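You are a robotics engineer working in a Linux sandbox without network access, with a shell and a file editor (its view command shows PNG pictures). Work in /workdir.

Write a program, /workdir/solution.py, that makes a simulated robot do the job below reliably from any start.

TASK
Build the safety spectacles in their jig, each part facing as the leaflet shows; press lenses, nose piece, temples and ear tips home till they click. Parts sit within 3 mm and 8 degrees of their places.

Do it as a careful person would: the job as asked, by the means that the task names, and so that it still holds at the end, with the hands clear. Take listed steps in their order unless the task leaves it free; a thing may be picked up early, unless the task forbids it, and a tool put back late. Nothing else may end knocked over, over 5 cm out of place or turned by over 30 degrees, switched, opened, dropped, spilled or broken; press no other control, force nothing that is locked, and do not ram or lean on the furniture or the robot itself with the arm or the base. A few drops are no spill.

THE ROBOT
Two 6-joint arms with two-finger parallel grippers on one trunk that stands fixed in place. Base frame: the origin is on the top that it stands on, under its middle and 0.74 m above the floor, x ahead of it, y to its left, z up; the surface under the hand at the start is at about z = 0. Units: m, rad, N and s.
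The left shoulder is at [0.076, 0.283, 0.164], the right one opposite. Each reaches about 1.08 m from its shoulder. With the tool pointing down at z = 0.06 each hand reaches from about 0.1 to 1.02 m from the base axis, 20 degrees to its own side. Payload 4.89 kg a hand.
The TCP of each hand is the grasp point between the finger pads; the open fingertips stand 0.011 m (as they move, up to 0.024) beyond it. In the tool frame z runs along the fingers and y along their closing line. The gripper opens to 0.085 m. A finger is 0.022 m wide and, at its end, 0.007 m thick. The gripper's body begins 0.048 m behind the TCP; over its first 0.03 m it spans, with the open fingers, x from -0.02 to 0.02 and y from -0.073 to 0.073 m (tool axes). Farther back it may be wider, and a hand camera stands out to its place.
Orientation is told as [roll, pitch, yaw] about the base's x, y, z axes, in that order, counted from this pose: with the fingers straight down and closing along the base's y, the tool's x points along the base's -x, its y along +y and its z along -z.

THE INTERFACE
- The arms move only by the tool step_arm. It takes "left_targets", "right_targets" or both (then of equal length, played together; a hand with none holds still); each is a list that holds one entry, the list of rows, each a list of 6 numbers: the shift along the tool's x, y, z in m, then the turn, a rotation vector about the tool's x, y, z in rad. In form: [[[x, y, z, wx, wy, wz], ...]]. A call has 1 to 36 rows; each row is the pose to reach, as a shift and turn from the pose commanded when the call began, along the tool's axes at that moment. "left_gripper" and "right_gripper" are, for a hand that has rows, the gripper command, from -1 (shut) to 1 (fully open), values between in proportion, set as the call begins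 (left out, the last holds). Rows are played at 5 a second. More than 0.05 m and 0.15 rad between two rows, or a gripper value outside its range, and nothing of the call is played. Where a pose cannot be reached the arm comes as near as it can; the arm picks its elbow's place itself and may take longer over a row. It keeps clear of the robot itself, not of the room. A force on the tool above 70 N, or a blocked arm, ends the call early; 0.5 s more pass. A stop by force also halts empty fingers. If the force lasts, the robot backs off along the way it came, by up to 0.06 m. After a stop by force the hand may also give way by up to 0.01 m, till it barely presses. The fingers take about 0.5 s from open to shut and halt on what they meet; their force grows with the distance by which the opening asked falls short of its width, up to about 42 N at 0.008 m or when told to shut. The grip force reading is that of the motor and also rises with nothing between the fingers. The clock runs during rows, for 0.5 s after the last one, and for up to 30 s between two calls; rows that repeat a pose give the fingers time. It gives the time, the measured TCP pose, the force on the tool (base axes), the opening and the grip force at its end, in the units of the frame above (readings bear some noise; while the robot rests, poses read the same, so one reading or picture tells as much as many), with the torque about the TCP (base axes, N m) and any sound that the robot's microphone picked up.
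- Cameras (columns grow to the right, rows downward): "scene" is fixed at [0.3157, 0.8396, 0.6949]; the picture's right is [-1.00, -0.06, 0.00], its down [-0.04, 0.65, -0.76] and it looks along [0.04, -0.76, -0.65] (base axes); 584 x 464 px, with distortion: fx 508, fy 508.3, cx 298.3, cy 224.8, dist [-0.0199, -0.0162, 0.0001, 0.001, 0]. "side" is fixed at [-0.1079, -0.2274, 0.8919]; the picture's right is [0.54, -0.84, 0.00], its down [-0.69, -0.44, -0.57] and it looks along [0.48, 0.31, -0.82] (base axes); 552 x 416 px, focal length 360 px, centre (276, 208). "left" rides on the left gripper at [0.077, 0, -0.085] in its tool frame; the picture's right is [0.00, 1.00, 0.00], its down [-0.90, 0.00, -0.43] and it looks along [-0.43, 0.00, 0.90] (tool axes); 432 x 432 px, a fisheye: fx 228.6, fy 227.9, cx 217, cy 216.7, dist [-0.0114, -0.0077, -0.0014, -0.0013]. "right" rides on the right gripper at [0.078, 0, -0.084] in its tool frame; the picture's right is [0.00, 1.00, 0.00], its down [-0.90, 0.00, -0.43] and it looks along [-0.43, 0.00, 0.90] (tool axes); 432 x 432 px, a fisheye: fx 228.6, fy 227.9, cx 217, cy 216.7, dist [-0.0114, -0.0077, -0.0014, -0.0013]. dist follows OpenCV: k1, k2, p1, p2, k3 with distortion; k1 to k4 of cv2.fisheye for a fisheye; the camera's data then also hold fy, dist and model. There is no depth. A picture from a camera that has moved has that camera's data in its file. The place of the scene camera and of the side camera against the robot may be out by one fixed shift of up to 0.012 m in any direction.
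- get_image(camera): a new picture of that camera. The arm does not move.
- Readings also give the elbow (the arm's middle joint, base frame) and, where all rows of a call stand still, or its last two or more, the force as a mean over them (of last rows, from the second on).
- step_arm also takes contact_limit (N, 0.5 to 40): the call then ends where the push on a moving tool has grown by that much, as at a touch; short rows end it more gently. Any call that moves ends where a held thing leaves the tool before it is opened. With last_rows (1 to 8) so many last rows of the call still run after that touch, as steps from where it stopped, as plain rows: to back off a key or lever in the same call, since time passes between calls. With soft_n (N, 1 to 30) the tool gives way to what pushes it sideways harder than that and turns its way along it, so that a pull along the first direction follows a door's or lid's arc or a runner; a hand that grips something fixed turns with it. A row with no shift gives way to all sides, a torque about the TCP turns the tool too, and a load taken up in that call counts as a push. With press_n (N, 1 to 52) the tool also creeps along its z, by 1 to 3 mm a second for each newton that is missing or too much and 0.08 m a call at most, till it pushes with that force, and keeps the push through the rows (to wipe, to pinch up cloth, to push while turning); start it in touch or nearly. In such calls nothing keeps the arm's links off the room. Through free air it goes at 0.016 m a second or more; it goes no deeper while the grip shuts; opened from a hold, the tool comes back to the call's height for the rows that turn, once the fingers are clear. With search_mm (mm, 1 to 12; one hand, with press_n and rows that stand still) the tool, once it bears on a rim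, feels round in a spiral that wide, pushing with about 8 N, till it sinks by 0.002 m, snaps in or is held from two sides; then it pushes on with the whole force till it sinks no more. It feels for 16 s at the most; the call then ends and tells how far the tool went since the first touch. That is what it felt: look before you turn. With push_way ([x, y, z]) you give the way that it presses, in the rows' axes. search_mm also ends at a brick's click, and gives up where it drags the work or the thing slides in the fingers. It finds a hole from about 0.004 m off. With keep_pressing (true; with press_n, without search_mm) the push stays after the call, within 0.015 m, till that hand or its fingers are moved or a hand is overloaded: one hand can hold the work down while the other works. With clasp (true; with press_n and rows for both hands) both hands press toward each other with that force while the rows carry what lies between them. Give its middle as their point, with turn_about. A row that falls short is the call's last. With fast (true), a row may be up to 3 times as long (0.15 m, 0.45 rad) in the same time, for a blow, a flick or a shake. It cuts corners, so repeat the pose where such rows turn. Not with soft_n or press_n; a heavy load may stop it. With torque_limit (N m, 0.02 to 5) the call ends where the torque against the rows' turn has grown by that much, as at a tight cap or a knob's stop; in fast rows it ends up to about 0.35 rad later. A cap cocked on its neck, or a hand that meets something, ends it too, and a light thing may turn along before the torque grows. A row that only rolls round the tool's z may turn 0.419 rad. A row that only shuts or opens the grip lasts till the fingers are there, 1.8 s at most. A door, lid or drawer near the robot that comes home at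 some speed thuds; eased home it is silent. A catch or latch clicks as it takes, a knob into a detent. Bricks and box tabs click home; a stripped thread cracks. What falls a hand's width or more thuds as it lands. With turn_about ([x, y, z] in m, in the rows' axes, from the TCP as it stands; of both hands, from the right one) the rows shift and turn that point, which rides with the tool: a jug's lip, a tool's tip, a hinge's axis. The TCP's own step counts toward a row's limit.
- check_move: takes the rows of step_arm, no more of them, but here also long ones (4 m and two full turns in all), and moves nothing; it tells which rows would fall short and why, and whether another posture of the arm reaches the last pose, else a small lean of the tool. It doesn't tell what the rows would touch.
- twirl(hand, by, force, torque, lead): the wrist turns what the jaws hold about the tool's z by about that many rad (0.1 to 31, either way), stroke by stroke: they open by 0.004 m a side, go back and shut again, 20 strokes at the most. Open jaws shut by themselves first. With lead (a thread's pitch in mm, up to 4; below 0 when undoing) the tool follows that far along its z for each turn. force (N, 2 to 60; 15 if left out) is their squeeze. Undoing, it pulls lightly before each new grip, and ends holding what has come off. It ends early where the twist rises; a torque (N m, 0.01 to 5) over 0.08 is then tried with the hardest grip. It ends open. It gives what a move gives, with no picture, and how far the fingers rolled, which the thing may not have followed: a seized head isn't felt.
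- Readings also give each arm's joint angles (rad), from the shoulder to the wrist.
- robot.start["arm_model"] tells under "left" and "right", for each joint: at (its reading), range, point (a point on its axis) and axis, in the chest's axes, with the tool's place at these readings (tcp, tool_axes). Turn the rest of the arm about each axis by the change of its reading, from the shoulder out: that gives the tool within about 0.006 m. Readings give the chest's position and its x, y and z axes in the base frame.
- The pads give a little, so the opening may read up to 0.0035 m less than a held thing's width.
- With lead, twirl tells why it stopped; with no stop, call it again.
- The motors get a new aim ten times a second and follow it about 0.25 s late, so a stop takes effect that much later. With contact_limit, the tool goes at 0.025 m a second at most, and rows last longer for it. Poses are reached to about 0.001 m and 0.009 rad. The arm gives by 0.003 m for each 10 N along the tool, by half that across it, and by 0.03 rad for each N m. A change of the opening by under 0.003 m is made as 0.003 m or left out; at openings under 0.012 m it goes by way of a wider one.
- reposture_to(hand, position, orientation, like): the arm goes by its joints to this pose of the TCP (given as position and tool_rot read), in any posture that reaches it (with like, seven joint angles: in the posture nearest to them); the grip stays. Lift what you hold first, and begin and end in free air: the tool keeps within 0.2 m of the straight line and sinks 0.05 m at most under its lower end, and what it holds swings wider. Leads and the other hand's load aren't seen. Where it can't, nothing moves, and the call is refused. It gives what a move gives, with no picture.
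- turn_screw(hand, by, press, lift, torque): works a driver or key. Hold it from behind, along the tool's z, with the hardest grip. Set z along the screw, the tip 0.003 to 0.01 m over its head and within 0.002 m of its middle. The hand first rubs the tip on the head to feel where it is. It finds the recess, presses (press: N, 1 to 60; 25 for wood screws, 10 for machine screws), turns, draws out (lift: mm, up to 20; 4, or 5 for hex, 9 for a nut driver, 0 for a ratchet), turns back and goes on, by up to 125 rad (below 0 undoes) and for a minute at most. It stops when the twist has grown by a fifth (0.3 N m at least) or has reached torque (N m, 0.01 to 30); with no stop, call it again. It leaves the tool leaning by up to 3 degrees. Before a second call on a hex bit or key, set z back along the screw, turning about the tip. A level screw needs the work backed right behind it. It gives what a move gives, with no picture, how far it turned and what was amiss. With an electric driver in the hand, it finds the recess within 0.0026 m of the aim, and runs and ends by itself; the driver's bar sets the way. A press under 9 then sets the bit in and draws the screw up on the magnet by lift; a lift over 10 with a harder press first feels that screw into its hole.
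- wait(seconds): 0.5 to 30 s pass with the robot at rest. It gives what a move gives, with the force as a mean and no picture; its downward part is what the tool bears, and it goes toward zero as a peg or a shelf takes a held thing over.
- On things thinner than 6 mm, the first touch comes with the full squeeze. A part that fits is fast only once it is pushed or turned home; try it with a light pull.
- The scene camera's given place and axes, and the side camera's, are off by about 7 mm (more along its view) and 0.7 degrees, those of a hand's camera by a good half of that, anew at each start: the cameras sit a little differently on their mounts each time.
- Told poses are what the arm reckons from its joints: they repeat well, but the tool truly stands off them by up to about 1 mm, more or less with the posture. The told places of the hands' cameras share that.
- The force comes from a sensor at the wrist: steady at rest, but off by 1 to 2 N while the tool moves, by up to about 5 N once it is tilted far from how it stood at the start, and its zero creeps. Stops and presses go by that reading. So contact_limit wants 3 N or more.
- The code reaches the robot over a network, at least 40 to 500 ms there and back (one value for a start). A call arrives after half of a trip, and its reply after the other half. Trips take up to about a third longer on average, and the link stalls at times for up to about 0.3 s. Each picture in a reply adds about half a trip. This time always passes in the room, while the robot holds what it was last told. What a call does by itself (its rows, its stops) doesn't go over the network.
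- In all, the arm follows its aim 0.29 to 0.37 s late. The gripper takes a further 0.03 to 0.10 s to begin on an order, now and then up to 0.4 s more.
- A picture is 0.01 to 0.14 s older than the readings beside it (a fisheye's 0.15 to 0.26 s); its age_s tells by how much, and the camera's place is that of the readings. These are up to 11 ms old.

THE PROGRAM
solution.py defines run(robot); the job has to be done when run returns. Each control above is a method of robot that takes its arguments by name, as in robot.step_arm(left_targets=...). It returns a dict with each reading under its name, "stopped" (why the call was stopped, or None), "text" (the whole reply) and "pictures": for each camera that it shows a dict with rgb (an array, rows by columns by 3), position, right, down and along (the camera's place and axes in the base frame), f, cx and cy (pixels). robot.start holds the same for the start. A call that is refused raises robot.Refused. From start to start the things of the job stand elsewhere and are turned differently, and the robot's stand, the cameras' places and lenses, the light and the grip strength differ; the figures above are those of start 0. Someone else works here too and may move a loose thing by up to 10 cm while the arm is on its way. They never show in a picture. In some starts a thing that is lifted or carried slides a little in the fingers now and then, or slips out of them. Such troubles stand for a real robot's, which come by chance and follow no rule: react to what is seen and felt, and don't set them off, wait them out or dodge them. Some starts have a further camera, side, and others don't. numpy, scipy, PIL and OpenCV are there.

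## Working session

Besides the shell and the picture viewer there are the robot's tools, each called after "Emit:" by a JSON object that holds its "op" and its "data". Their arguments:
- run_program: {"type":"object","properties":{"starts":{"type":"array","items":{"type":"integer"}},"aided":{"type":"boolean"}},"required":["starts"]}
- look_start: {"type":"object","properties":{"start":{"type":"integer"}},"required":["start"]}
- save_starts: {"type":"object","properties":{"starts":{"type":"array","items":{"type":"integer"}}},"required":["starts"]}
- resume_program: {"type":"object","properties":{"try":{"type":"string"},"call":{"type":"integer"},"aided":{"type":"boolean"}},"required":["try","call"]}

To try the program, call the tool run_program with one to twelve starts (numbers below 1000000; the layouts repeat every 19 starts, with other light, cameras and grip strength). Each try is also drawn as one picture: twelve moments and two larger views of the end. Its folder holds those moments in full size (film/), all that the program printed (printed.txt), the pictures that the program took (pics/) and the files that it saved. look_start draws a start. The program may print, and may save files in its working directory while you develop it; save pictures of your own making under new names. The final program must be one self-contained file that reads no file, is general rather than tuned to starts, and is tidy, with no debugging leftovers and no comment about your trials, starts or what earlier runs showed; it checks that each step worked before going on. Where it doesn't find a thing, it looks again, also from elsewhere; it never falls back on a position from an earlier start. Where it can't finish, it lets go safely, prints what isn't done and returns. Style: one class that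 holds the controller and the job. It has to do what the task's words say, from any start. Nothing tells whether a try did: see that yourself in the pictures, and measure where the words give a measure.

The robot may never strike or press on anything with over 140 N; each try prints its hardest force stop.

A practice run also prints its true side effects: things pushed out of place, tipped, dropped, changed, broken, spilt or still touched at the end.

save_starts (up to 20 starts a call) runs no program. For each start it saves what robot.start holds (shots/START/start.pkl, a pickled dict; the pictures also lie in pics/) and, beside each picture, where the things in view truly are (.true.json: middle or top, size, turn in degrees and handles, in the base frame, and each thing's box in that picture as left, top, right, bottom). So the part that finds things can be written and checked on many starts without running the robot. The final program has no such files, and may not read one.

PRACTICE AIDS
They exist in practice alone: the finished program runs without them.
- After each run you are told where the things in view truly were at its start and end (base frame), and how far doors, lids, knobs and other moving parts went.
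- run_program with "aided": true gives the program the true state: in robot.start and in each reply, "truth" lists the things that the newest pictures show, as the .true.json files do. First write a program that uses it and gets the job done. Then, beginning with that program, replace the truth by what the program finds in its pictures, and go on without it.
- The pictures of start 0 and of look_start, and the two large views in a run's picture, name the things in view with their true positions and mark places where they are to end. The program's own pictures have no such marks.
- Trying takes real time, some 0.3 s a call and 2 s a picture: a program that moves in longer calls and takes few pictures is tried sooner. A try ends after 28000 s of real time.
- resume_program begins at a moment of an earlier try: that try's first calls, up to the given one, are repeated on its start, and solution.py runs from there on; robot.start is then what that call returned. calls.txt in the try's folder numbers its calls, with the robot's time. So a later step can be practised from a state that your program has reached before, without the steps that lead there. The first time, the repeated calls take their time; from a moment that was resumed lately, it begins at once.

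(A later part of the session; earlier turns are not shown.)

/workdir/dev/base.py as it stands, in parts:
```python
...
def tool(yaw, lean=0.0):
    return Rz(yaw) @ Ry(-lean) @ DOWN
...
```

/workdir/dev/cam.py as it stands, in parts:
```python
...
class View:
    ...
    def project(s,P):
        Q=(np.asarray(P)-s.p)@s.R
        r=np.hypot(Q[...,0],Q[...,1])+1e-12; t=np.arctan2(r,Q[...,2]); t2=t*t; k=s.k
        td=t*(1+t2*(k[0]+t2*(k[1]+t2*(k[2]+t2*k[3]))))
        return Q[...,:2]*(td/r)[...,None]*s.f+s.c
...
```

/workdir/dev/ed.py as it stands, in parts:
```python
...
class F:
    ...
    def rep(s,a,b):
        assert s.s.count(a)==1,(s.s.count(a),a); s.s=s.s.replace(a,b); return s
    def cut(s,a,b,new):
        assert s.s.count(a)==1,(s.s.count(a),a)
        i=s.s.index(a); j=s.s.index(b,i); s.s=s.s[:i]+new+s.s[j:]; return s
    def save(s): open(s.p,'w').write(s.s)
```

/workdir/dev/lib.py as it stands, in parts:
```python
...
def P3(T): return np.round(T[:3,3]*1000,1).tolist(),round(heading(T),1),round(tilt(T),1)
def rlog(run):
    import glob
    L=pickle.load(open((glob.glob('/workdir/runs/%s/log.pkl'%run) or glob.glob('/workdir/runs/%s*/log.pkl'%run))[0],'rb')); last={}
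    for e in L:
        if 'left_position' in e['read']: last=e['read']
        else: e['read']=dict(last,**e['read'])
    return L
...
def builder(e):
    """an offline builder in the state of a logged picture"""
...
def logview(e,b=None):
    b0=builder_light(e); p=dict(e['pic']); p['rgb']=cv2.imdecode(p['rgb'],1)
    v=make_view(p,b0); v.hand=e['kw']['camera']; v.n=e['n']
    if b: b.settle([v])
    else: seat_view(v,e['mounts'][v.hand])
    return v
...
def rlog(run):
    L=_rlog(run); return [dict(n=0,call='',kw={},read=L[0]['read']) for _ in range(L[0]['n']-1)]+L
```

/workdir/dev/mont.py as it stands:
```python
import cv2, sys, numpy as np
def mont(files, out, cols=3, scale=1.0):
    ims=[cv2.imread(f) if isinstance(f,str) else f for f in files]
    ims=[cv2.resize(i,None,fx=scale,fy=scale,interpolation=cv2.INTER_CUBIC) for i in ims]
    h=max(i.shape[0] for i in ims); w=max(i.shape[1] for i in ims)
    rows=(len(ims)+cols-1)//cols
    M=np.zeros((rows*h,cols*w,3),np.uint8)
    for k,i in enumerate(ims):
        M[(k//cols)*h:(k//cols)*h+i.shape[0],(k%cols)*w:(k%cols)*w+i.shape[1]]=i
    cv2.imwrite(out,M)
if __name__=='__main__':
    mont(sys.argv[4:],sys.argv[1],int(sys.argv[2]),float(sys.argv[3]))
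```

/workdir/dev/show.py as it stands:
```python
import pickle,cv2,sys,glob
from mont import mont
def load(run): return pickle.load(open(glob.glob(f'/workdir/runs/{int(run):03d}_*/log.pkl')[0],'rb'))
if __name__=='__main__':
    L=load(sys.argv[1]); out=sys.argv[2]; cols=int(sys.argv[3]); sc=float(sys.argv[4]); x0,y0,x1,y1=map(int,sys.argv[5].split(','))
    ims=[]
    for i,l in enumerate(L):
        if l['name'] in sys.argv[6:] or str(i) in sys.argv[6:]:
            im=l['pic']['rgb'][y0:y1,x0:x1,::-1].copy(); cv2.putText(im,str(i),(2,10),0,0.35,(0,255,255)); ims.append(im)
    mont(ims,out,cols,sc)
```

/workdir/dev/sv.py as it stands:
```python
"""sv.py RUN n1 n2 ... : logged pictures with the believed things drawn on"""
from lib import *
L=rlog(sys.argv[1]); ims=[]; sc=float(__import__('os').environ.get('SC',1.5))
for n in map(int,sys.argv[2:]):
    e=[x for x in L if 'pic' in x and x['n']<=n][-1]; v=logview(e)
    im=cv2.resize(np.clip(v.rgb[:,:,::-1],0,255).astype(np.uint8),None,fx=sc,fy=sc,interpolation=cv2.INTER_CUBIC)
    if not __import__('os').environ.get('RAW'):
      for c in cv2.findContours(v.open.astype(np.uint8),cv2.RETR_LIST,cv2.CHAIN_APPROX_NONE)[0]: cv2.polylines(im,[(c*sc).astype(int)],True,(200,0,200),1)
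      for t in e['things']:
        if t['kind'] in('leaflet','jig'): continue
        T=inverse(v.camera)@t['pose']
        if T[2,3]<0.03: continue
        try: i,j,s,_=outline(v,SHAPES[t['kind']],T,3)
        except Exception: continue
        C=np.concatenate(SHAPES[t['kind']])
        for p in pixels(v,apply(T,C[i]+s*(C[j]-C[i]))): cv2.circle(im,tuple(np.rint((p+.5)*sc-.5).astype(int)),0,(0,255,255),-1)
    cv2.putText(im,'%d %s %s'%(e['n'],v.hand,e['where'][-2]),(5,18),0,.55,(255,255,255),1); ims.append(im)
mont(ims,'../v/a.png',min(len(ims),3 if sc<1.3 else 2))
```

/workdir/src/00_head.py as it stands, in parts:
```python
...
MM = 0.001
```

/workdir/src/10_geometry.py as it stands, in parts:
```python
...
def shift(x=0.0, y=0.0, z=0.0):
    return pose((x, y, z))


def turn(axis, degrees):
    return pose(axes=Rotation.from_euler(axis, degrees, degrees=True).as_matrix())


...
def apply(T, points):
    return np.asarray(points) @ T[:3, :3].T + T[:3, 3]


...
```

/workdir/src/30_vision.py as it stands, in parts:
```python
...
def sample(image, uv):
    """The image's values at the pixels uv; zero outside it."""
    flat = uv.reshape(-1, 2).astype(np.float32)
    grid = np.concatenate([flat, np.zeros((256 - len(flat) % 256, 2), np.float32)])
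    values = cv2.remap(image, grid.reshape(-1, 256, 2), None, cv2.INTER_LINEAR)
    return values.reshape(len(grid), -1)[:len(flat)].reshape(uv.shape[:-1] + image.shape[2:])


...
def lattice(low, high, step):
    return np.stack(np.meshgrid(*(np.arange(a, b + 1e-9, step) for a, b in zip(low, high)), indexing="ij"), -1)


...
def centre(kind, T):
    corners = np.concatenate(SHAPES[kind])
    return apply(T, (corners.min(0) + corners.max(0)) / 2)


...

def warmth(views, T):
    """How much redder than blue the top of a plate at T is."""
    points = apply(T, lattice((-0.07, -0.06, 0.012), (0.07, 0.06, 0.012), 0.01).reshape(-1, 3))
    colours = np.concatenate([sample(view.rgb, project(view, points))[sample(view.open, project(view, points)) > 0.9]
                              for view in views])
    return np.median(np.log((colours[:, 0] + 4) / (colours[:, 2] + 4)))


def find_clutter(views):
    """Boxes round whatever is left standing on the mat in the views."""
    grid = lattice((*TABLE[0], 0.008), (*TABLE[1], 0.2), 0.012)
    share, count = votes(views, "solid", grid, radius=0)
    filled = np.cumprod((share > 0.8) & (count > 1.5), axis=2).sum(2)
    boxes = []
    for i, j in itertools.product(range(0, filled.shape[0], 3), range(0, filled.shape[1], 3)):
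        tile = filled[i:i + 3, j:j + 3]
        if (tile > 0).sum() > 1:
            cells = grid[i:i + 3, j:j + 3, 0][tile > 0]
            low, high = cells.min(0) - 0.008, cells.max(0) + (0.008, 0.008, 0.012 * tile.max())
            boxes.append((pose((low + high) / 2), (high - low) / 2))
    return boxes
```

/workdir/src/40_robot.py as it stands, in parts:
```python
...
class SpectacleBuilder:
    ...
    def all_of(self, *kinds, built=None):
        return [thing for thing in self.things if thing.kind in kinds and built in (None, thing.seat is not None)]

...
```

```bash
cd /workdir/dev; cut -c1-220 ../runs/026_start22/notes.txt
```

```text
  31 calib sup 0.73 n 829 moved [0.4, 2.4, 0.0, 0.0, 0.0, -1.0]  
  31 calib sup 0.79 n 808 moved [0.8, -1.4, 0.0, 0.0, 0.0, -3.5]  
31 stock lens 0.92 [-0.8, 0.3, -2.5] y-1 t1 | lens 0.88 [-1.3, -0.4, -2.7] y-1 t0 | ear  0.88 [-2.9, -1.3, 0.8] y-4 t1 | ear  0.85 [-2.0, -2.2, 0.4] y-5 t3 | nose 0.66 [-0.5, -0.7, 2.0] y2 t-11 | temp 0.55 [-1.9, -2.1, -
  43 calib sup 0.69 n 3522 moved [-0.1, 0.9, 0.0, 0.0, 0.0, 1.9]  
  61 calib sup 0.79 n 3548 moved [-0.1, 1.2, 0.0, 0.0, 0.0, 6.1]  
61 stock lens 0.82 [-0.9, -0.7, -1.0] y-180 t1 | lens 0.78 [-0.8, -0.2, -1.9] y179 t3 | ear  0.84 [-2.3, -1.0, 1.4] y-3 t1 | ear  0.79 [-1.1, -2.3, 1.2] y12 t3 | nose 0.82 [-1.1, -0.3, 0.5] y1 t-1 | temp 0.52 [-1.1, -1.7
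 77 plan lens right lean 0/0 w 33.7 open 48 cost -0.4 score 0.84  err [-1.2, -0.7, -0.0] y-1 t0 
  80 there sup 0.99 n 101 moved [-0.4, 1.1, 0.8, -26.0, -7.5, 8.3] err [-1.6, 0.5, 0.8] y0 t2 
  84 grip width 34.1 height -0.7 
  86 lifted sup 0.87 n 81 moved [-1.9, 1.0, 1.3, -5.4, -1.5, 0.5] err [-2.2, 1.2, 1.1] y-1 t1 
  86 behind sup 0.87 n 79 moved [-1.6, 0.1, 0.0, -21.8, -4.7, 0.3] err [-2.0, 0.3, -0.2] y-1 t2 
  89 frame sup 0.87 n 277 moved [-0.3, -1.1, 0.8, -0.4, -0.0, -4.8]  
  89 held sup 0.61 n 99 moved [-1.4, -0.2, 0.1, 0.1, 0.0, 0.3] err [-1.7, 0.8, 0.2] y0 t-2 
  89 slid sup 0.94 n 98 moved [-1.5, -2.0, -0.4, -77.0, 0.1, -0.3] err [-1.8, -0.8, -0.3] y0 t2 
  92 peck u 0.0 v 0.0 height 1.3 
  101 press push 22.6 sunk -1.3 snap
 122 plan lens left lean 0/0 w 33.7 open 48 cost -0.5 score 0.93  err [-1.5, -0.4, -0.7] y179 t0 
  126 there sup 1.00 n 101 moved [0.3, -0.5, 0.6, 26.8, 8.0, 6.0] err [-1.2, -1.1, -0.1] y180 t1 
  130 grip width 34.1 height 0.3 
  132 lifted sup 0.97 n 119 moved [-0.6, -0.1, 0.3, 44.7, 12.8, 0.6] err [-1.0, -0.1, -0.0] y179 t2 
  132 behind sup 0.94 n 118 moved [-0.8, 0.7, -0.9, 62.9, 18.3, 0.8] err [-1.2, 0.7, -1.2] y179 t3 
  135 frame sup 0.89 n 219 moved [1.6, 0.3, -1.3, -0.1, 0.0, 5.2]  
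  135 held sup 0.89 n 88 moved [-0.3, -0.3, -0.1, 0.8, 0.1, 0.1] err [-1.1, -0.5, 0.1] y179 t-1 
  135 slid sup 0.93 n 87 moved [-0.2, -0.7, -0.4, -14.5, 0.2, 0.1] err [-1.1, -0.9, -0.2] y179 t0 
  138 peck u 0.0 v 0.0 height 1.6 
  147 press push 26.1 sunk -1.3 snap
 166 plan nose piece left lean 15/0 w 12.4 open 26 cost -1.0 score 0.95  err [-1.1, 0.3, 0.3] y0 t0 
  169 there sup 0.91 n 90 moved [-0.5, -0.1, 0.1, -1.2, -8.4, 0.1] err [-1.6, 0.3, 0.5] y0 t0 
  173 grip width 13.9 height -0.0 
  175 lifted sup 0.80 n 101 moved [0.6, 0.3, 0.0, -4.6, -30.3, 0.1] err [-0.6, -0.1, 0.4] y-1 t-1 
  175 behind sup 0.79 n 99 moved [-0.9, 0.4, -1.4, -4.2, -30.5, 0.3] err [-2.1, 0.1, -1.0] y-1 t-1 
  179 frame sup 0.63 n 306 moved [-0.9, 0.1, 0.2, 0.5, 0.0, 3.4]  
  179 held sup 0.79 n 103 moved [-0.7, 0.3, -0.5, 0.6, 0.3, -0.2] err [-0.6, -0.2, -1.2] y0 t-2 
  179 slid sup 0.79 n 104 moved [-1.0, 0.3, -0.5, 0.7, 22.2, -0.1] err [-0.8, -0.2, -1.0] y0 t-1 
  182 peck u 0.0 v 0.0 height 4.8 
  184 peck u 1.4 v 0.0 height 4.8 
  186 peck u -1.4 v 0.0 height 5.0 
  188 peck u 0.0 v 1.2 height 4.8 
  190 peck u 0.0 v -1.2 height 5.1 
  192 peck u 0.0 v 0.0 height 4.9 
  194 peck u 2.8 v 0.0 height 5.6 
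  196 peck u -2.8 v 0.0 height 5.5 
  198 peck u 1.4 v 1.2 height 5.4 
  200 peck u -1.4 v -1.2 height 3.9 
  213 press push 52.0 sunk -1.7 snap
 235 plan temple right lean 2/0 w 3.9 open 18 cost -1.2 score 0.55  err [1.3, -1.6, 0.4] y162 t2 
  238 there sup 0.82 n 88 moved [0.9, 1.3, -0.0, 7.2, 5.3, 0.9] err [2.5, -0.6, 0.3] y162 t3 
  242 grip width 5.9 height -0.5 
  244 trouble #### the grip on the temple missed 
278 stock ear  0.85 [-2.7, -1.0, 1.1] y-5 t2 | ear  0.83 [-2.4, -2.4, 0.3] y9 t4 | temp 0.57 [-1.3, -2.6, -0.7] y42 t1 | temp 0.57 [-0.5, -3.4, -2.0] y140 t4 | side 0.85 [-1.8, -0.5, 0.4] y-1 t3 | side 0.62 [-0.6, -2.1, 
  294 trouble #### the temple is not where it was seen 
325 stock ear  0.84 [-2.4, -1.1, 0.1] y-5 t2 | ear  0.80 [-2.2, -2.5, -0.6] y9 t2 | temp 0.50 [-1.2, -1.5, 6.0] y-22 t1 | temp 0.18 [-0.0, -2.4, 4.6] y112 t4 | side 0.81 [-2.0, -1.3, 0.5] y2 t3 | side 0.56 [-1.1, -1.9, 1
 337 plan temple right lean 0/0 w 3.9 open 18 cost -1.4 score 0.69  err [-1.8, -0.9, 5.1] y-2 t0 
  340 there sup 0.88 n 90 moved [-1.4, -0.3, -0.1, 0.6, -21.5, -3.8] err [-4.4, -1.3, 5.0] y-2 t1 
  344 grip width 4.0 height -0.2 
   MOVED 345 ear tip by 29 to [334, -273, 61]
   MOVED 345 ear tip by 31 to [406, -277, 64]
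   MOVED 345 temple holder by 31 to [377, -214, 46]
  346 lifted sup 0.64 n 128 moved [4.6, -0.4, 0.2, -1.6, -36.3, 0.3] err [0.5, -1.1, 5.1] y0 t2 
  346 behind sup 0.61 n 133 moved [1.5, -0.3, -9.3, 3.3, 35.6, -0.4] err [1.3, -1.2, -4.4] y-1 t2 
   MOVED 347 ear tip by 27 to [335, -272, 34]
   MOVED 347 ear tip by 30 to [406, -277, 34]
   MOVED 347 temple holder by 31 to [377, -215, 15]
  349 trouble #### the temple did not come along freely 
381 stock ear  0.87 [-2.6, -1.1, 0.8] y-1 t1 | ear  0.86 [-1.6, -1.5, -0.5] y-6 t2 | temp 0.49 [-1.6, -2.4, 10.4] y38 t1 | temp 0.23 [-2.1, -3.0, -3.4] y14 t1 | side 0.85 [-2.0, -0.6, 0.7] y0 t1 | side 0.61 [-0.5, -1.9, 
 394 plan temple right lean 0/0 w 3.9 open 18 cost -1.3 score 0.66  err [-1.2, -3.4, 0.9] y49 t1 
  397 there sup 0.24 n 83 moved [-1.4, 0.7, -0.0, 23.5, 13.1, 14.9] err [-1.9, -4.0, 0.9] y50 t2 
  397 trouble #### the temple has moved 
429 stock ear  0.87 [-2.7, -0.9, 0.5] y-4 t1 | ear  0.84 [-1.9, -1.3, -0.3] y-8 t4 | temp 0.57 [-1.8, -2.1, -0.3] y44 t1 | temp 0.24 [-1.7, -1.4, -1.4] y-53 t3 | side 0.87 [-1.5, -0.7, 0.5] y1 t2 | side 0.61 [-0.5, -2.4,
 448 plan temple right lean 2/0 w 3.9 open 18 cost -1.2 score 0.67  err [1.2, -1.5, 0.7] y177 t3 
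  453 there sup 0.91 n 84 moved [0.2, 0.3, -0.0, 4.7, 1.6, 14.7] err [1.4, -1.5, 0.6] y178 t3 
  457 grip width 4.0 height 0.0 
  459 lifted sup 0.99 n 66 moved [0.5, -0.1, 0.0, -0.7, -5.8, 0.0] err [1.0, -1.4, 0.0] y180 t2 
  459 behind sup 0.97 n 63 moved [-5.0, 0.4, -12.1, 4.5, 44.4, -0.6] err [-1.8, -1.2, -12.3] y180 t5 
   SLID 462 temple [-0.2, 2.1, 0.0] y179 t-2 w 4.0
  463 frame sup 0.32 n 203 moved [-0.9, -1.5, 0.1, 0.2, -0.0, -7.9]  
  463 held sup 0.74 n 135 moved [-0.1, -0.3, -0.0, -1.0, 1.0, 0.1] err [-1.2, -1.1, 0.0] y180 t-3 
  463 slid sup 0.79 n 139 moved [-4.7, -0.3, -6.2, -2.0, 51.6, 0.6] err [-2.9, -1.1, -6.2] y180 t0 
  466 peck u 0.0 v 0.0 height 7.2 
  468 peck u 1.4 v 0.0 height 1.9 
  470 press push 15.6 sunk -0.9 snap
  482 frame sup 0.52 n 714 moved [0.7, 1.2, -0.3, 1.6, -46.4, -5.6]  
  482 temple sup 0.71 n 295 moved [0.5, 0.1, -0.1, 1.2, -6.7, 0.2] err [-4.1, -0.3, -0.1] y179 t3 
 495 plan temple right lean 0/2 w 3.9 open 18 cost -1.4 score 0.70  err [-2.3, -1.4, 0.4] y0 t1 
  499 there sup 0.79 n 95 moved [-0.2, -0.5, -0.1, -1.2, -3.4, 0.1] err [-2.7, -1.9, 0.4] y0 t1 
  503 grip width 4.0 height 0.8 
  505 lifted sup 0.75 n 131 moved [2.7, -0.3, -0.8, 0.2, -13.4, 0.0] err [0.0, -0.7, -1.3] y0 t1 
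  505 behind sup 0.79 n 129 moved [7.2, -0.6, -13.9, -1.0, -36.9, 0.5] err [3.2, -1.0, -14.4] y0 t2 
  508 frame sup 0.48 n 304 moved [0.1, -0.2, 0.1, -17.4, 17.6, -0.9]  
  508 held sup 0.73 n 134 moved [0.3, 0.1, 0.2, -0.9, -1.2, -0.0] err [-1.3, -0.9, -0.5] y0 t0 
  508 slid sup 0.77 n 140 moved [-6.3, 0.1, -4.4, 1.0, 133.4, -0.5] err [-0.5, -0.9, -5.1] y0 t2 
  511 peck u 0.0 v 0.0 height 0.4 
  512 press push 9.9 sunk -1.1 snap
  523 frame sup 0.57 n 907 moved [-0.3, 0.7, 1.2, 12.6, 23.2, 5.1]  
  523 temple sup 0.78 n 296 moved [-0.2, 0.2, -0.1, 2.6, 2.8, -0.4] err [-0.8, -0.4, 1.0] y1 t0 
 542 plan side shield left lean 0/0 w 9.1 open 23 cost -1.1 score 0.94  err [-0.6, -0.1, -0.0] y1 t0 
  545 there sup 0.91 n 76 moved [0.1, -0.1, 0.0, 1.5, 3.3, -3.2] err [-0.5, -0.3, -0.0] y1 t0 
  549 grip width 9.3 height -0.7 
  551 lifted sup 0.87 n 78 moved [-1.0, -0.3, 0.1, -28.5, 2.9, -0.5] err [-0.6, 1.0, -0.7] y1 t1 
  551 behind sup 0.63 n 74 moved [-0.3, 4.4, -9.4, 34.3, -3.8, -2.0] err [-0.0, 4.7, -10.9] y1 t1 
  554 frame sup 0.46 n 282 moved [-0.3, 0.1, -1.1, 2.9, 4.7, 0.8]  
  554 held sup 0.95 n 80 moved [-0.7, 0.6, -0.5, -0.5, 0.5, -0.6] err [-0.7, 0.5, -1.1] y1 t-1 
  554 slid sup 0.96 n 81 moved [-1.5, 0.6, 0.1, -0.6, -0.2, -0.5] err [-1.5, 0.5, -0.5] y1 t-1 
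  557 peck u 0.0 v 0.0 height 103.6 
  560 slide height 38.3 
   MOVED 561 side shield by 39 to [297, 66, 51]
  573 shield sup 0.76 n 0 moved [-0.4, 0.0, 0.7, -1.9, 8.4, 29.5] err [-0.6, 0.3, 0.1] y0 t0 
 590 plan side shield left lean 15/14 w 9.1 open 23 cost -0.6 score 0.95  err [-0.8, 0.9, 0.7] y0 t0 
  595 there sup 0.81 n 63 moved [0.1, -0.2, 0.0, -2.4, 0.3, -3.9] err [-0.6, 0.8, 0.7] y0 t0 
  599 grip width 9.3 height 0.7 
  601 lifted sup 0.67 n 84 moved [0.5, 0.0, 0.1, -3.9, -5.8, 0.3] err [-1.1, 0.8, 0.4] y0 t1 
  601 behind sup 0.66 n 81 moved [-1.2, 0.9, -7.3, -41.1, -61.1, 0.4] err [-3.8, 2.2, -7.8] y0 t4 
  604 frame sup 0.57 n 229 moved [-0.4, -0.2, 0.0, 0.8, -16.0, 12.4]  
  604 held sup 0.85 n 62 moved [0.7, 0.7, -0.3, 0.1, -1.6, 0.3] err [-0.8, 0.6, -0.1] y0 t-1 
  604 slid sup 0.88 n 63 moved [0.3, 0.7, -2.3, -0.2, -25.6, 0.2] err [-1.6, 0.6, -2.4] y0 t0 
  607 peck u 0.0 v 0.0 height 102.3 
  610 slide height 37.6 
   MOVED 611 side shield by 38 to [297, -67, 51]
  622 shield sup 1.00 n 0 moved [0.3, -0.3, 1.0, -6.1, 16.8, -5.0] err [-0.8, 0.3, 0.6] y0 t0 
 639 plan ear tip right lean 0/1 w 9.0 open 23 cost -0.7 score 0.79  err [-1.2, -1.0, -0.5] y0 t0 
  643 there sup 0.97 n 76 moved [-0.7, -0.7, -0.1, -2.4, -5.2, -6.5] err [-2.0, -1.6, -0.6] y-1 t0 
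  647 grip width 9.3 height 0.1 
  649 lifted sup 0.86 n 106 moved [-0.2, -0.3, 1.1, 0.2, -0.8, 0.5] err [-2.4, -0.3, 0.6] y-1 t0 
  649 behind sup 0.54 n 99 moved [0.7, -0.4, -15.1, -0.0, 4.9, 0.2] err [-1.4, -0.4, -15.6] y-1 t0 
  652 frame sup 0.43 n 278 moved [-0.3, -1.4, 0.1, -1.3, 15.1, -9.2]  
  652 held sup 0.90 n 106 moved [0.1, -0.3, 0.6, -0.5, 5.4, 0.1] err [-1.9, -0.9, 0.4] y-1 t0 
  652 slid sup 0.94 n 108 moved [-1.5, -0.3, 2.8, -0.2, -2.0, 0.1] err [-3.7, -0.9, 2.5] y-1 t0 
  655 peck u 0.0 v 0.0 height 15.4 
  657 peck u 1.4 v 0.0 height 15.5 
  659 peck u -1.4 v 0.0 height 15.1 
  661 peck u 0.0 v 1.2 height 15.2 
  663 peck u 0.0 v -1.2 height 15.4 
  665 peck u 0.0 v 0.0 height 15.4 
  667 peck u 2.8 v 0.0 height 15.2 
  669 peck u -2.8 v 0.0 height 6.0 
  670 press push 19.8 sunk -4.7 snap
 690 plan ear tip right lean 0/0 w 9.0 open 23 cost -1.4 score 0.81  err [-2.7, -1.0, -0.8] y-2 t0 
  694 there sup 0.99 n 84 moved [0.1, 0.2, -0.0, -1.0, -3.2, 6.2] err [-2.7, -0.8, -0.8] y-1 t0 
  698 grip width 9.3 height 0.3 
  700 lifted sup 0.82 n 107 moved [-0.8, -0.2, 1.0, -0.9, -12.4, 0.3] err [-2.6, -0.9, 1.0] y-1 t1 
  700 behind sup 0.55 n 99 moved [2.1, -0.6, -14.2, -0.2, 5.0, -0.1] err [0.6, -1.3, -14.0] y-1 t0 
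  703 frame sup 0.41 n 263 moved [0.9, -0.2, 0.2, -1.9, -5.4, -2.9]  
  703 held sup 0.92 n 110 moved [-0.1, -0.3, 0.3, 0.1, 2.1, 0.3] err [-1.5, -0.8, 0.2] y-1 t0 
  703 slid sup 0.96 n 110 moved [-1.5, -0.2, 2.5, -0.3, -15.3, 0.2] err [-3.3, -0.7, 2.3] y-1 t1 
  706 peck u 0.0 v 0.0 height 8.9 
  707 press push 13.4 sunk -8.3 snap
```

```bash
cd /workdir/dev; export OMP_NUM_THREADS=1 OPENBLAS_NUM_THREADS=1; python - <<'E'
from lib import *
L=rlog('026_start22')
for e in L:
    if 'pic' in e and 215<e['n']<345: print(e['n'],e['kw']['camera'],e['where'][-3:])
e=[x for x in L if 'pic' in x and x['n']>220][0]
for t in e['things']: print(t['kind'],P3(t['pose']),t['score'])
for t in e['read']['truth']: print(t)
E
RAW=1 python sv.py 026_start22 224 227 230 238
```

```text
225 right ['examine', 'look_round', 'look']
229 right ['examine', 'look_round', 'look']
232 right ['examine', 'look_round', 'look']
238 right ['do_step', 'pick', 'look']
251 left ['build', 'overview', 'look']
254 left ['build', 'overview', 'look']
258 left ['build', 'overview', 'look']
261 left ['build', 'overview', 'look']
268 right ['build', 'overview', 'look']
271 right ['build', 'overview', 'look']
275 right ['build', 'overview', 'look']
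278 right ['build', 'overview', 'look']
281 right ['examine', 'look_round', 'look']
284 right ['examine', 'look_round', 'look']
288 right ['examine', 'look_round', 'look']
291 right ['examine', 'look_round', 'look']
294 right ['examine', 'look_round', 'look']
299 left ['build', 'overview', 'look']
302 left ['build', 'overview', 'look']
306 left ['build', 'overview', 'look']
309 left ['build', 'overview', 'look']
315 right ['build', 'overview', 'look']
318 right ['build', 'overview', 'look']
322 right ['build', 'overview', 'look']
325 right ['build', 'overview', 'look']
328 right ['examine', 'look_round', 'look']
331 right ['examine', 'look_round', 'look']
334 right ['examine', 'look_round', 'look']
340 right ['do_step', 'pick', 'look']
frame ([299.3, -0.2, 25.7], np.float64(-89.8), np.float64(0.0)) 1.0
jig ([299.3, -0.2, -0.3], np.float64(-89.8), np.float64(0.0)) 1.0
leaflet ([523.0, 77.0, 0.0], np.float64(-94.0), np.float64(27.0)) 1.0
lens rest ([380.1, -221.1, 0.0], np.float64(-88.2), np.float64(0.0)) 1.0
holder ([206.5, 194.7, 0.0], np.float64(-74.1), np.float64(0.0)) 1.0
lens ([299.4, -33.2, 27.2], np.float64(90.2), np.float64(0.0)) 0.9315410889081397
lens ([299.1, 32.8, 27.2], np.float64(-89.8), np.float64(0.0)) 0.8390846112351851
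ear tip ([348.8, -280.7, 13.8], np.float64(-90.8), np.float64(1.5)) 0.8441433395765386
ear tip ([420.9, -279.0, 13.6], np.float64(-76.3), np.float64(3.1)) 0.7945824768189771
nose piece ([308.3, -0.2, 31.3], np.float64(-89.8), np.float64(0.0)) 0.949306137975001
temple ([344.1, -163.5, 15.5], np.float64(-126.5), np.float64(3.0)) 0.5209992606764827
temple ([415.9, -158.8, 13.5], np.float64(77.9), np.float64(3.8)) 0.5159920432857865
side shield ([235.9, -356.2, 0.4], np.float64(-122.6), np.float64(0.6)) 0.8721392448763363
side shield ([396.8, -31.5, 0.5], np.float64(-8.6), np.float64(1.9)) 0.7403574241995649
{'name': 'side shield', 'centre': [0.228, -0.349, 0.017], 'size': [0.009, 0.038, 0.035], 'yaw': -124.0, 'tilt': 0, 'foot_top_z': [0.0, 0.035]}
{'name': 'side shield', 'centre': [0.396, -0.042, 0.017], 'size': [0.009, 0.038, 0.035], 'yaw': -8.0, 'tilt': 0, 'foot_top_z': [0.0, 0.035]}
{'name': 'nose piece', 'centre': [0.3, -0.001, 0.035], 'size': [0.02, 0.028, 0.016], 'yaw': -89.0, 'tilt': 0, 'foot_top_z': [0.027, 0.043]}
{'name': 'safety lens', 'centre': [0.299, 0.033, 0.031], 'size': [0.049, 0.034, 0.008], 'yaw': -90.0, 'tilt': 0, 'foot_top_z': [0.028, 0.035]}
{'name': 'safety frame temple', 'centre': [0.346, -0.159, 0.066], 'size': [0.005, 0.011, 0.122], 'yaw': -88.0, 'tilt': 0, 'foot_top_z': [0.006, 0.127]}
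{'name': 'ear tip', 'centre': [0.345, -0.28, 0.034], 'size': [0.009, 0.025, 0.043], 'yaw': -88.0, 'tilt': 0, 'foot_top_z': [0.012, 0.055]}
{'name': 'safety lens', 'centre': [0.3, -0.033, 0.031], 'size': [0.049, 0.034, 0.008], 'yaw': -90.0, 'tilt': 0, 'foot_top_z': [0.028, 0.035]}
{'name': 'safety frame temple', 'centre': [0.418, -0.157, 0.066], 'size': [0.005, 0.011, 0.122], 'yaw': -88.0, 'tilt': 0, 'foot_top_z': [0.006, 0.127]}
{'name': 'ear tip', 'centre': [0.416, -0.277, 0.034], 'size': [0.009, 0.025, 0.043], 'yaw': -88.0, 'tilt': 0, 'foot_top_z': [0.012, 0.055]}
{'name': 'temple holder', 'centre': [0.382, -0.218, 0.015], 'size': [0.17, 0.14, 0.03], 'yaw': -88.0, 'tilt': 0, 'foot_top_z': [0.0, 0.03]}
{'name': 'safety frame front', 'centre': [0.3, 0.0, 0.03], 'size': [0.143, 0.041, 0.008], 'yaw': -90.0, 'tilt': 0, 'foot_top_z': [0.026, 0.034]}
{'name': 'leaflet', 'centre': [0.619, 0.064, 0.133], 'size': [0.42, 0.193, 0.265], 'yaw': -93.0, 'tilt': 0, 'foot_top_z': [0.0, 0.265]}
{'name': 'sealed screw box', 'centre': [0.67, 0.524, 0.105], 'size': [0.17, 0.12, 0.07], 'yaw': -86.0, 'tilt': 0, 'foot_top_z': [0.07, 0.14]}
{'name': 'steel test ball', 'centre': [0.366, 0.384, 0.012], 'size': [0.016, 0.016, 0.016], 'yaw': -118.0, 'tilt': 0, 'foot_top_z': [0.004, 0.02]}
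{'name': 'lens rest', 'centre': [0.208, 0.196, 0.011], 'size': [0.17, 0.14, 0.021], 'yaw': -74.0, 'tilt': 0, 'foot_top_z': [0.0, 0.021]}
{'name': 'odds tin', 'centre': [0.366, 0.384, 0.009], 'size': [0.052, 0.052, 0.018], 'yaw': -118.0, 'tilt': 0, 'foot_top_z': [0.0, 0.018]}
```

View /workdir/v/a.png

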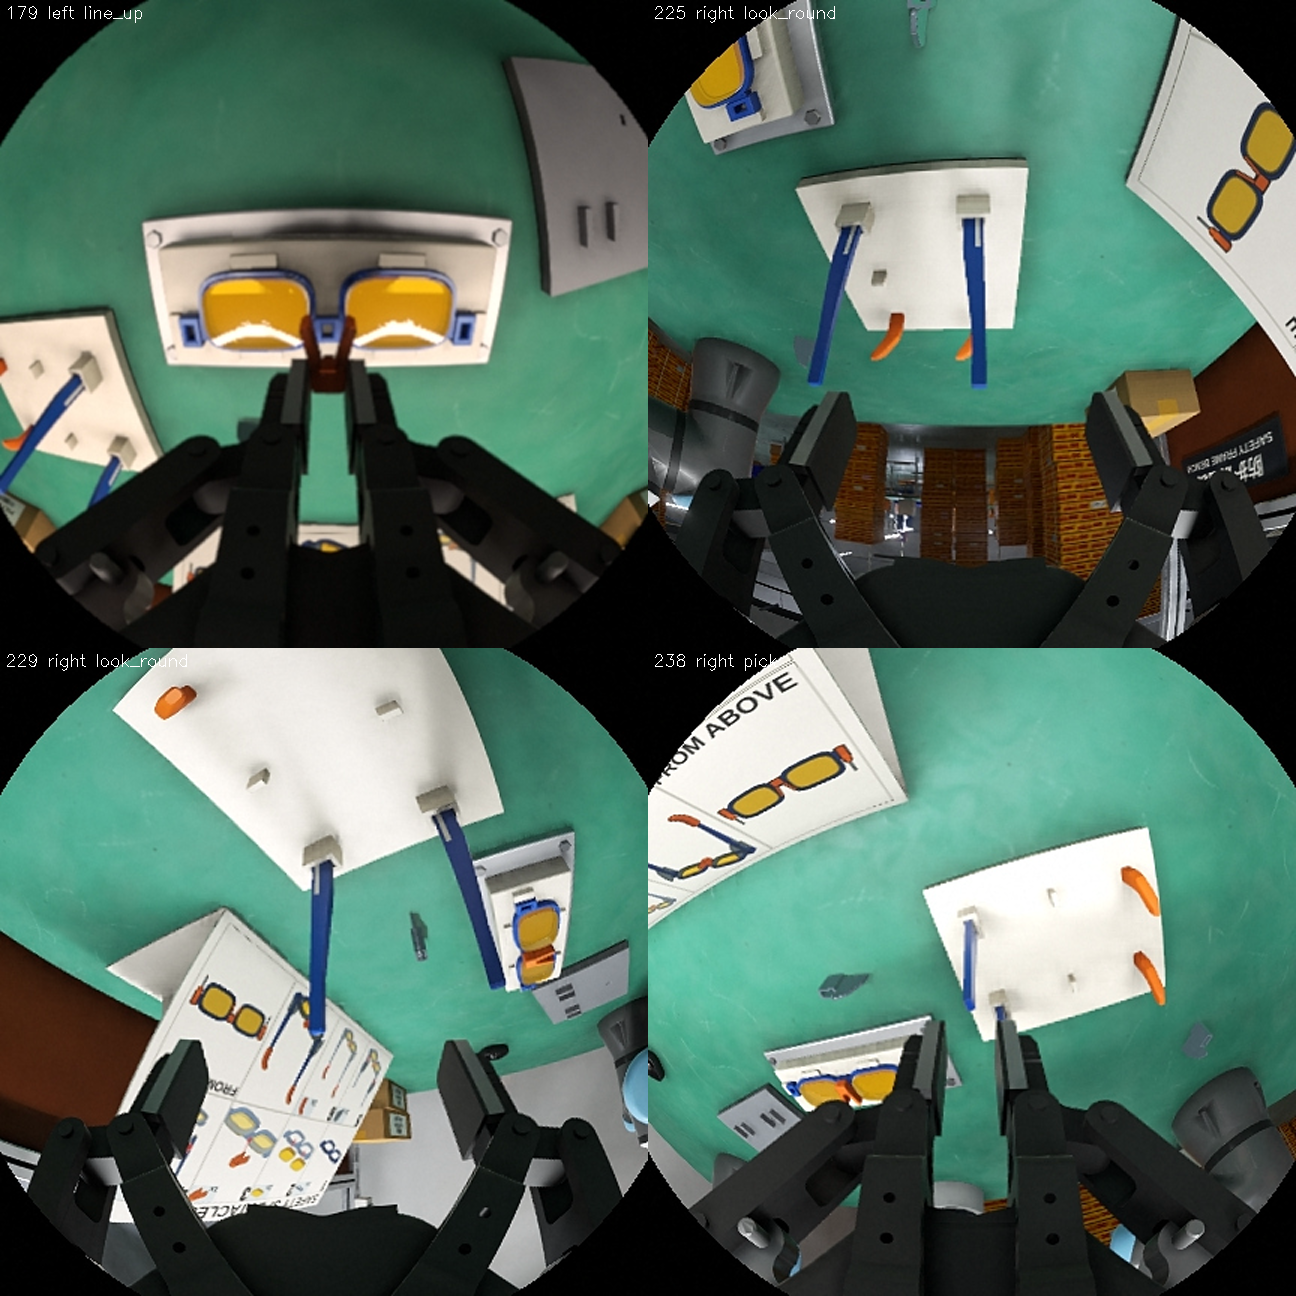

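```bash
cd /workdir/dev; export OMP_NUM_THREADS=1 OPENBLAS_NUM_THREADS=1; cat > pl.py <<'E'
from lib import *
import glob,os
from multiprocessing import Pool
def one(run):
    L=rlog(run); E=[e for e in L if 'pic' in e]
    ov=[e for e in E if 'overview' in e['where']][:8]
    later=[e for e in E if any(t['kind']=='holder' for t in e['things'])]
    if not later: return run
    b=builder(later[0]); views=[logview(e,b) for e in ov]
    tr={t['name']:t for e in ov for t in e['read'].get('truth') or []}
    o=run
    for k,nm in(('holder','temple holder'),('lens rest','lens rest')):
        if nm not in tr: continue
        T=shift(*tr[nm]['centre'][:2])@turn('z',tr[nm]['yaw'])
        pts=apply(T, lattice((-0.07, -0.06, 0.012), (0.07, 0.06, 0.012), 0.01).reshape(-1, 3))
        f=lambda name:np.median(np.concatenate([sample(v.maps[name],project(v,pts))[sample(v.open,project(v,pts))>.9] for v in views]))
        o+=' | %s yaw %d light %.2f cool %.3f warmth %.2f'%(k,tr[nm]['yaw'],f('light'),f('cool'),warmth(views,T))
    return o
if __name__=='__main__':
    runs=[os.path.basename(os.path.dirname(f)) for f in sorted(glob.glob('/workdir/runs/02[3-9]*/log.pkl'))]
    with Pool(2) as p: print('\n'.join(p.map(one,runs,1)))
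E
python pl.py; python - <<'E'
import json,glob
for s in range(19):
    T={}
    for f in glob.glob('/workdir/shots/%d/**/*.true.json'%s,recursive=True):
        d=json.load(open(f)); d=d if isinstance(d,list) else d.get('things',d)
        for t in d: T[t['name']]=t
    print(s,[(k,T[k]['centre'][:2],T[k]['yaw']) for k in('temple holder','lens rest','safety frame front') if k in T])
E
```

```text
023_start0 | holder yaw -111 light 0.52 cool -0.049 warmth 0.09 | lens rest yaw -109 light 0.07 cool 0.049 warmth 0.03
023_start1 | holder yaw -88 light 0.58 cool -0.041 warmth 0.03 | lens rest yaw -98 light 0.21 cool 0.040 warmth 0.01
023_start2 | holder yaw -87 light 0.55 cool -0.077 warmth 0.07 | lens rest yaw -94 light 0.11 cool 0.038 warmth -0.06
023_start3 | holder yaw -88 light 0.52 cool -0.047 warmth 0.04 | lens rest yaw -74 light 0.02 cool 0.050 warmth -0.12
023_start7 | holder yaw -104 light 0.56 cool -0.093 warmth 0.15 | lens rest yaw -109 light 0.05 cool 0.040 warmth -0.08
023_start9 | holder yaw -52 light 0.41 cool -0.055 warmth 0.05 | lens rest yaw -86 light 0.10 cool 0.036 warmth -0.04
024_start0 | holder yaw -111 light 0.52 cool -0.049 warmth 0.09 | lens rest yaw -109 light 0.07 cool 0.049 warmth 0.03
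024_start10 | holder yaw -91 light 0.54 cool -0.034 warmth 0.08 | lens rest yaw -91 light 0.09 cool 0.045 warmth 0.08
024_start12 | holder yaw -96 light 0.54 cool -0.086 warmth 0.04 | lens rest yaw -101 light 0.05 cool 0.047 warmth -0.05
024_start13 | holder yaw -124 light 0.37 cool -0.073 warmth 0.04 | lens rest yaw -95 light 0.05 cool 0.019 warmth -0.07
024_start2 | holder yaw -87 light 0.55 cool -0.078 warmth 0.07 | lens rest yaw -94 light 0.11 cool 0.038 warmth -0.06
024_start26 | holder yaw -104 light 0.43 cool -0.074 warmth 0.04 | lens rest yaw -109 light 0.03 cool 0.027 warmth -0.06
024_start4 | holder yaw -67 light 0.39 cool -0.057 warmth 0.04 | lens rest yaw -94 light 0.07 cool 0.032 warmth -0.06
024_start5 | holder yaw -59 light 0.55 cool -0.089 warmth 0.05 | lens rest yaw -106 light 0.05 cool 0.050 warmth -0.09
024_start6 | holder yaw -57 light 0.49 cool -0.025 warmth 0.07 | lens rest yaw -86 light 0.04 cool 0.045 warmth -0.09
024_start8 | holder yaw -90 light 0.47 cool -0.077 warmth 0.03 | lens rest yaw -82 light 0.14 cool 0.042 warmth -0.02
025_start4 | holder yaw -67 light 0.40 cool -0.059 warmth 0.04 | lens rest yaw -94 light 0.08 cool 0.040 warmth -0.06
026_start11 | holder yaw -90 light 0.46 cool -0.043 warmth 0.05 | lens rest yaw -106 light 0.06 cool 0.041 warmth -0.02
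026_start12 | holder yaw -96 light 0.54 cool -0.086 warmth 0.04 | lens rest yaw -101 light 0.05 cool 0.047 warmth -0.05
026_start14 | holder yaw -106 light 0.41 cool -0.083 warmth 0.10 | lens rest yaw -70 light 0.04 cool 0.022 warmth -0.08
026_start15 | holder yaw -116 light 0.43 cool -0.080 warmth 0.03 | lens rest yaw -67 light 0.01 cool 0.043 warmth -0.06
026_start20 | holder yaw -88 light 0.42 cool -0.053 warmth 0.02 | lens rest yaw -98 light 0.15 cool 0.018 warmth -0.01
026_start22 | holder yaw -88 light 0.53 cool -0.049 warmth 0.04 | lens rest yaw -74 light -0.01 cool 0.047 warmth 0.08
026_start4 | holder yaw -67 light 0.39 cool -0.057 warmth 0.04 | lens rest yaw -94 light 0.07 cool 0.032 warmth -0.06
026_start5 | holder yaw -59 light 0.55 cool -0.089 warmth 0.05 | lens rest yaw -106 light 0.05 cool 0.051 warmth -0.09
026_start6 | holder yaw -57 light 0.49 cool -0.025 warmth 0.06 | lens rest yaw -86 light 0.04 cool 0.045 warmth -0.09
026_start7 | holder yaw -104 light 0.56 cool -0.093 warmth 0.15 | lens rest yaw -109 light 0.05 cool 0.041 warmth -0.09
026_start8 | holder yaw -90 light 0.47 cool -0.077 warmth 0.03 | lens rest yaw -82 light 0.13 cool 0.042 warmth -0.02
026_start9 | holder yaw -52 light 0.41 cool -0.055 warmth 0.05 | lens rest yaw -86 light 0.10 cool 0.036 warmth -0.04
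0 [('temple holder', [0.325, -0.103], -111.0)]
1 [('temple holder', [0.404, -0.255], -88.0), ('lens rest', [0.389, 0.156], -98.0), ('safety frame front', [0.3, -0.05], -90.0)]
2 [('temple holder', [0.279, -0.191], -87.0), ('lens rest', [0.308, 0.276], -94.0)]
3 [('temple holder', [0.382, -0.218], -88.0), ('safety frame front', [0.3, 0.0], -90.0)]
4 [('lens rest', [0.226, 0.336], -94.0), ('safety frame front', [0.2, 0.1], -90.0)]
5 []
6 [('temple holder', [0.359, -0.205], -57.0)]
7 [('temple holder', [0.291, -0.148], -104.0), ('safety frame front', [0.3, 0.1], -90.0)]
8 [('lens rest', [0.311, 0.266], -82.0), ('safety frame front', [0.25, 0.05], -90.0)]
9 [('lens rest', [0.307, 0.22], -86.0), ('safety frame front', [0.3, 0.0], -90.0)]
10 [('temple holder', [0.372, -0.174], -91.0), ('lens rest', [0.321, 0.267], -91.0), ('safety frame front', [0.3, 0.05], -90.0)]
11 [('safety frame front', [0.25, 0.0], -90.0)]
12 []
13 [('temple holder', [0.207, -0.115], -124.0), ('lens rest', [0.315, 0.305], -95.0), ('safety frame front', [0.3, 0.1], -90.0)]
14 []
15 [('lens rest', [0.249, 0.214], -67.0), ('safety frame front', [0.3, 0.0], -90.0)]
16 [('lens rest', [0.306, 0.33], -75.0)]
17 [('safety frame front', [0.25, 0.0], -90.0)]
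18 [('temple holder', [0.348, -0.249], -81.0), ('lens rest', [0.205, 0.221], -101.0), ('safety frame front', [0.3, 0.0], -90.0)]
```

```bash
cd /workdir/dev; export OMP_NUM_THREADS=1 OPENBLAS_NUM_THREADS=1; python - <<'E'
from ed import F
F('src/30_vision.py').cut('def warmth(views, T):','def find_clutter','''def creaminess(views, T):
    """How bright and warm the top of a plate at T is, against the mat."""
    points = apply(T, lattice((-0.07, -0.06, 0.012), (0.07, 0.06, 0.012), 0.01).reshape(-1, 3))
    return np.median(np.concatenate([
        sample(view.maps["light"] - 3 * view.maps["cool"], uv)[sample(view.open, uv) > 0.9]
        for view in views for uv in [project(view, points)]]))


''').save()
F('src/40_robot.py').rep('warmth(views, T)','creaminess(views, T)').save()
E
cat ed.py; grep -n -A12 "def creaminess" ../src/30_vision.py; grep -E "there|trouble" ../runs/026_start7/notes.txt ../runs/026_start14/notes.txt | cut -c1-150
```

```text
"""tiny edit helper: f=F('src/..'); f.rep(a,b); f.cut(a,b,new); f.save()"""
class F:
    def __init__(s,p): s.p='/workdir/'+p; s.s=open(s.p).read()
    def rep(s,a,b):
        assert s.s.count(a)==1,(s.s.count(a),a); s.s=s.s.replace(a,b); return s
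    def cut(s,a,b,new):
        assert s.s.count(a)==1,(s.s.count(a),a)
        i=s.s.index(a); j=s.s.index(b,i); s.s=s.s[:i]+new+s.s[j:]; return s
    def save(s): open(s.p,'w').write(s.s)
491:def creaminess(views, T):
492-    """How bright and warm the top of a plate at T is, against the mat."""
493-    points = apply(T, lattice((-0.07, -0.06, 0.012), (0.07, 0.06, 0.012), 0.01).reshape(-1, 3))
494-    return np.median(np.concatenate([
495-        sample(view.maps["light"] - 3 * view.maps["cool"], uv)[sample(view.open, uv) > 0.9]
496-        for view in views for uv in [project(view, points)]]))
497-
498-
499-def find_clutter(views):
500-    """Boxes round whatever is left standing on the mat in the views."""
501-    grid = lattice((*TABLE[0], 0.008), (*TABLE[1], 0.2), 0.012)
502-    share, count = votes(views, "solid", grid, radius=0)
503-    filled = np.cumprod((share > 0.8) & (count > 1.5), axis=2).sum(2)
../runs/026_start7/notes.txt:  80 there sup 1.00 n 98 moved [-0.2, -0.9, 0.4, 12.2, -4.1, -5.3] err [0.6, -1.2, -0.0] y180 t1 
../runs/026_start7/notes.txt:  125 there sup 1.00 n 92 moved [0.2, -0.7, 0.3, 19.4, -5.3, -3.3] err [0.8, -1.6, -0.4] y180 t1 
../runs/026_start7/notes.txt:  173 there sup 0.91 n 84 moved [-0.3, 0.3, 0.1, 0.4, -11.4, -3.8] err [0.1, -0.6, 0.3] y-1 t-1 
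../runs/026_start7/notes.txt:  221 there sup 0.16 n 77 moved [-0.1, -0.2, -0.0, -0.2, -1.1, -5.6] err [-0.0, -0.5, -0.1] y0 t0 
../runs/026_start7/notes.txt:  221 trouble #### the temple has moved 
../runs/026_start7/notes.txt:  270 there sup 0.20 n 81 moved [0.2, 0.1, 0.0, -0.7, 2.3, -1.6] err [0.2, -0.5, -0.9] y0 t0 
../runs/026_start7/notes.txt:  270 trouble #### the temple has moved 
../runs/026_start7/notes.txt:  322 there sup 0.18 n 81 moved [0.0, -0.0, 0.0, 0.9, 0.5, -1.4] err [0.1, -0.4, -0.7] y0 t0 
../runs/026_start7/notes.txt:  322 trouble #### the temple has moved 
../runs/026_start7/notes.txt:  374 there sup 0.14 n 79 moved [-0.1, 0.0, -0.0, -0.6, -1.9, -3.3] err [0.2, -0.5, -0.6] y0 t0 
../runs/026_start7/notes.txt:  374 trouble #### the temple has moved 
../runs/026_start7/notes.txt:  426 there sup 0.22 n 81 moved [0.1, -0.1, 0.0, 0.9, 1.6, -0.1] err [0.3, -0.6, -0.6] y0 t0 
../runs/026_start7/notes.txt:  426 trouble #### the temple has moved 
../runs/026_start14/notes.txt:  83 there sup 0.68 n 100 moved [0.2, 0.5, 0.2, -12.6, -2.8, 8.3] err [0.2, 0.3, -0.4] y0 t1 
../runs/026_start14/notes.txt:  125 there sup 0.99 n 101 moved [-0.0, -1.0, 0.4, 22.7, 7.1, -0.8] err [0.6, -0.6, -0.1] y180 t1 
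../runs/026_start14/notes.txt:  167 there sup 0.78 n 91 moved [0.3, -0.1, 0.0, 1.7, 4.7, 8.6] err [0.4, -0.6, 0.3] y0 t0 
../runs/026_start14/notes.txt:  215 there sup 0.07 n 78 moved [0.0, -0.1, 0.0, 1.0, 0.6, 0.1] err [1.1, 0.6, 0.2] y-1 t0 
../runs/026_start14/notes.txt:  215 trouble #### the temple has moved 
../runs/026_start14/notes.txt:  265 there sup 0.08 n 79 moved [0.0, -0.1, 0.0, 1.5, 0.3, -0.1] err [1.2, 0.6, 0.1] y0 t0 
../runs/026_start14/notes.txt:  265 trouble #### the temple has moved 
../runs/026_start14/notes.txt:  314 there sup 0.13 n 78 moved [0.1, -0.1, 0.0, 0.7, 1.4, 0.0] err [1.0, 0.5, -0.2] y0 t0 
../runs/026_start14/notes.txt:  314 trouble #### the temple has moved 
../runs/026_start14/notes.txt:  363 there sup 0.10 n 79 moved [0.1, -0.0, -0.0, 1.2, 0.8, 0.0] err [1.2, 0.4, -0.2] y0 t0 
../runs/026_start14/notes.txt:  363 trouble #### the temple has moved 
../runs/026_start14/notes.txt:  412 there sup 0.14 n 75 moved [0.0, -0.3, 0.0, 1.1, 1.1, -5.8] err [1.0, 0.3, -0.6] y-1 t0 
../runs/026_start14/notes.txt:  412 trouble #### the temple has moved 
```

```bash
cd /workdir/dev; export OMP_NUM_THREADS=1 OPENBLAS_NUM_THREADS=1; python d8.py temple 026_start7:221:50 026_start14:215:50 026_start22:397:50 026_start22:499:50 026_start22:505:60; python - <<'E'
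from lib import *
for run,n in(('026_start7',221),('026_start14',215)):
    e=rlog(run)[n-1]; b=builder(e); v=logview(e,b)
    P=min(b.all_of('temple'),key=lambda p:norm(centre('temple',p.pose)-b.tool(v.hand)[:3,3])).pose
    for z in (25,45,65,85,105):
        uv=project(v,apply(P,np.array([[0,.002,z*MM]])))
        print(run,z,np.round(uv),np.round(sample(v.rgb,uv)),sample(v.maps['blue'],uv),sample(v.open,uv))
E
```

```text
026_start7 25 [[211. 196.]] [[55. 58. 72.]] [0.16561551] [1.]
026_start7 45 [[211. 203.]] [[40. 43. 57.]] [0.3552763] [1.]
026_start7 65 [[211. 212.]] [[46. 48. 58.]] [0.06065544] [1.]
026_start7 85 [[211. 223.]] [[58. 57. 66.]] [0.] [1.]
026_start7 105 [[210. 236.]] [[26. 29. 43.]] [0.70253503] [1.]
026_start14 25 [[214. 192.]] [[89. 88. 97.]] [0.] [1.]
026_start14 45 [[214. 199.]] [[77. 79. 90.]] [0.02372322] [1.]
026_start14 65 [[214. 207.]] [[73. 75. 85.]] [0.04562061] [1.]
026_start14 85 [[214. 217.]] [[66. 69. 80.]] [0.08378062] [1.]
026_start14 105 [[214. 229.]] [[47. 52. 66.]] [0.48719937] [1.]
```

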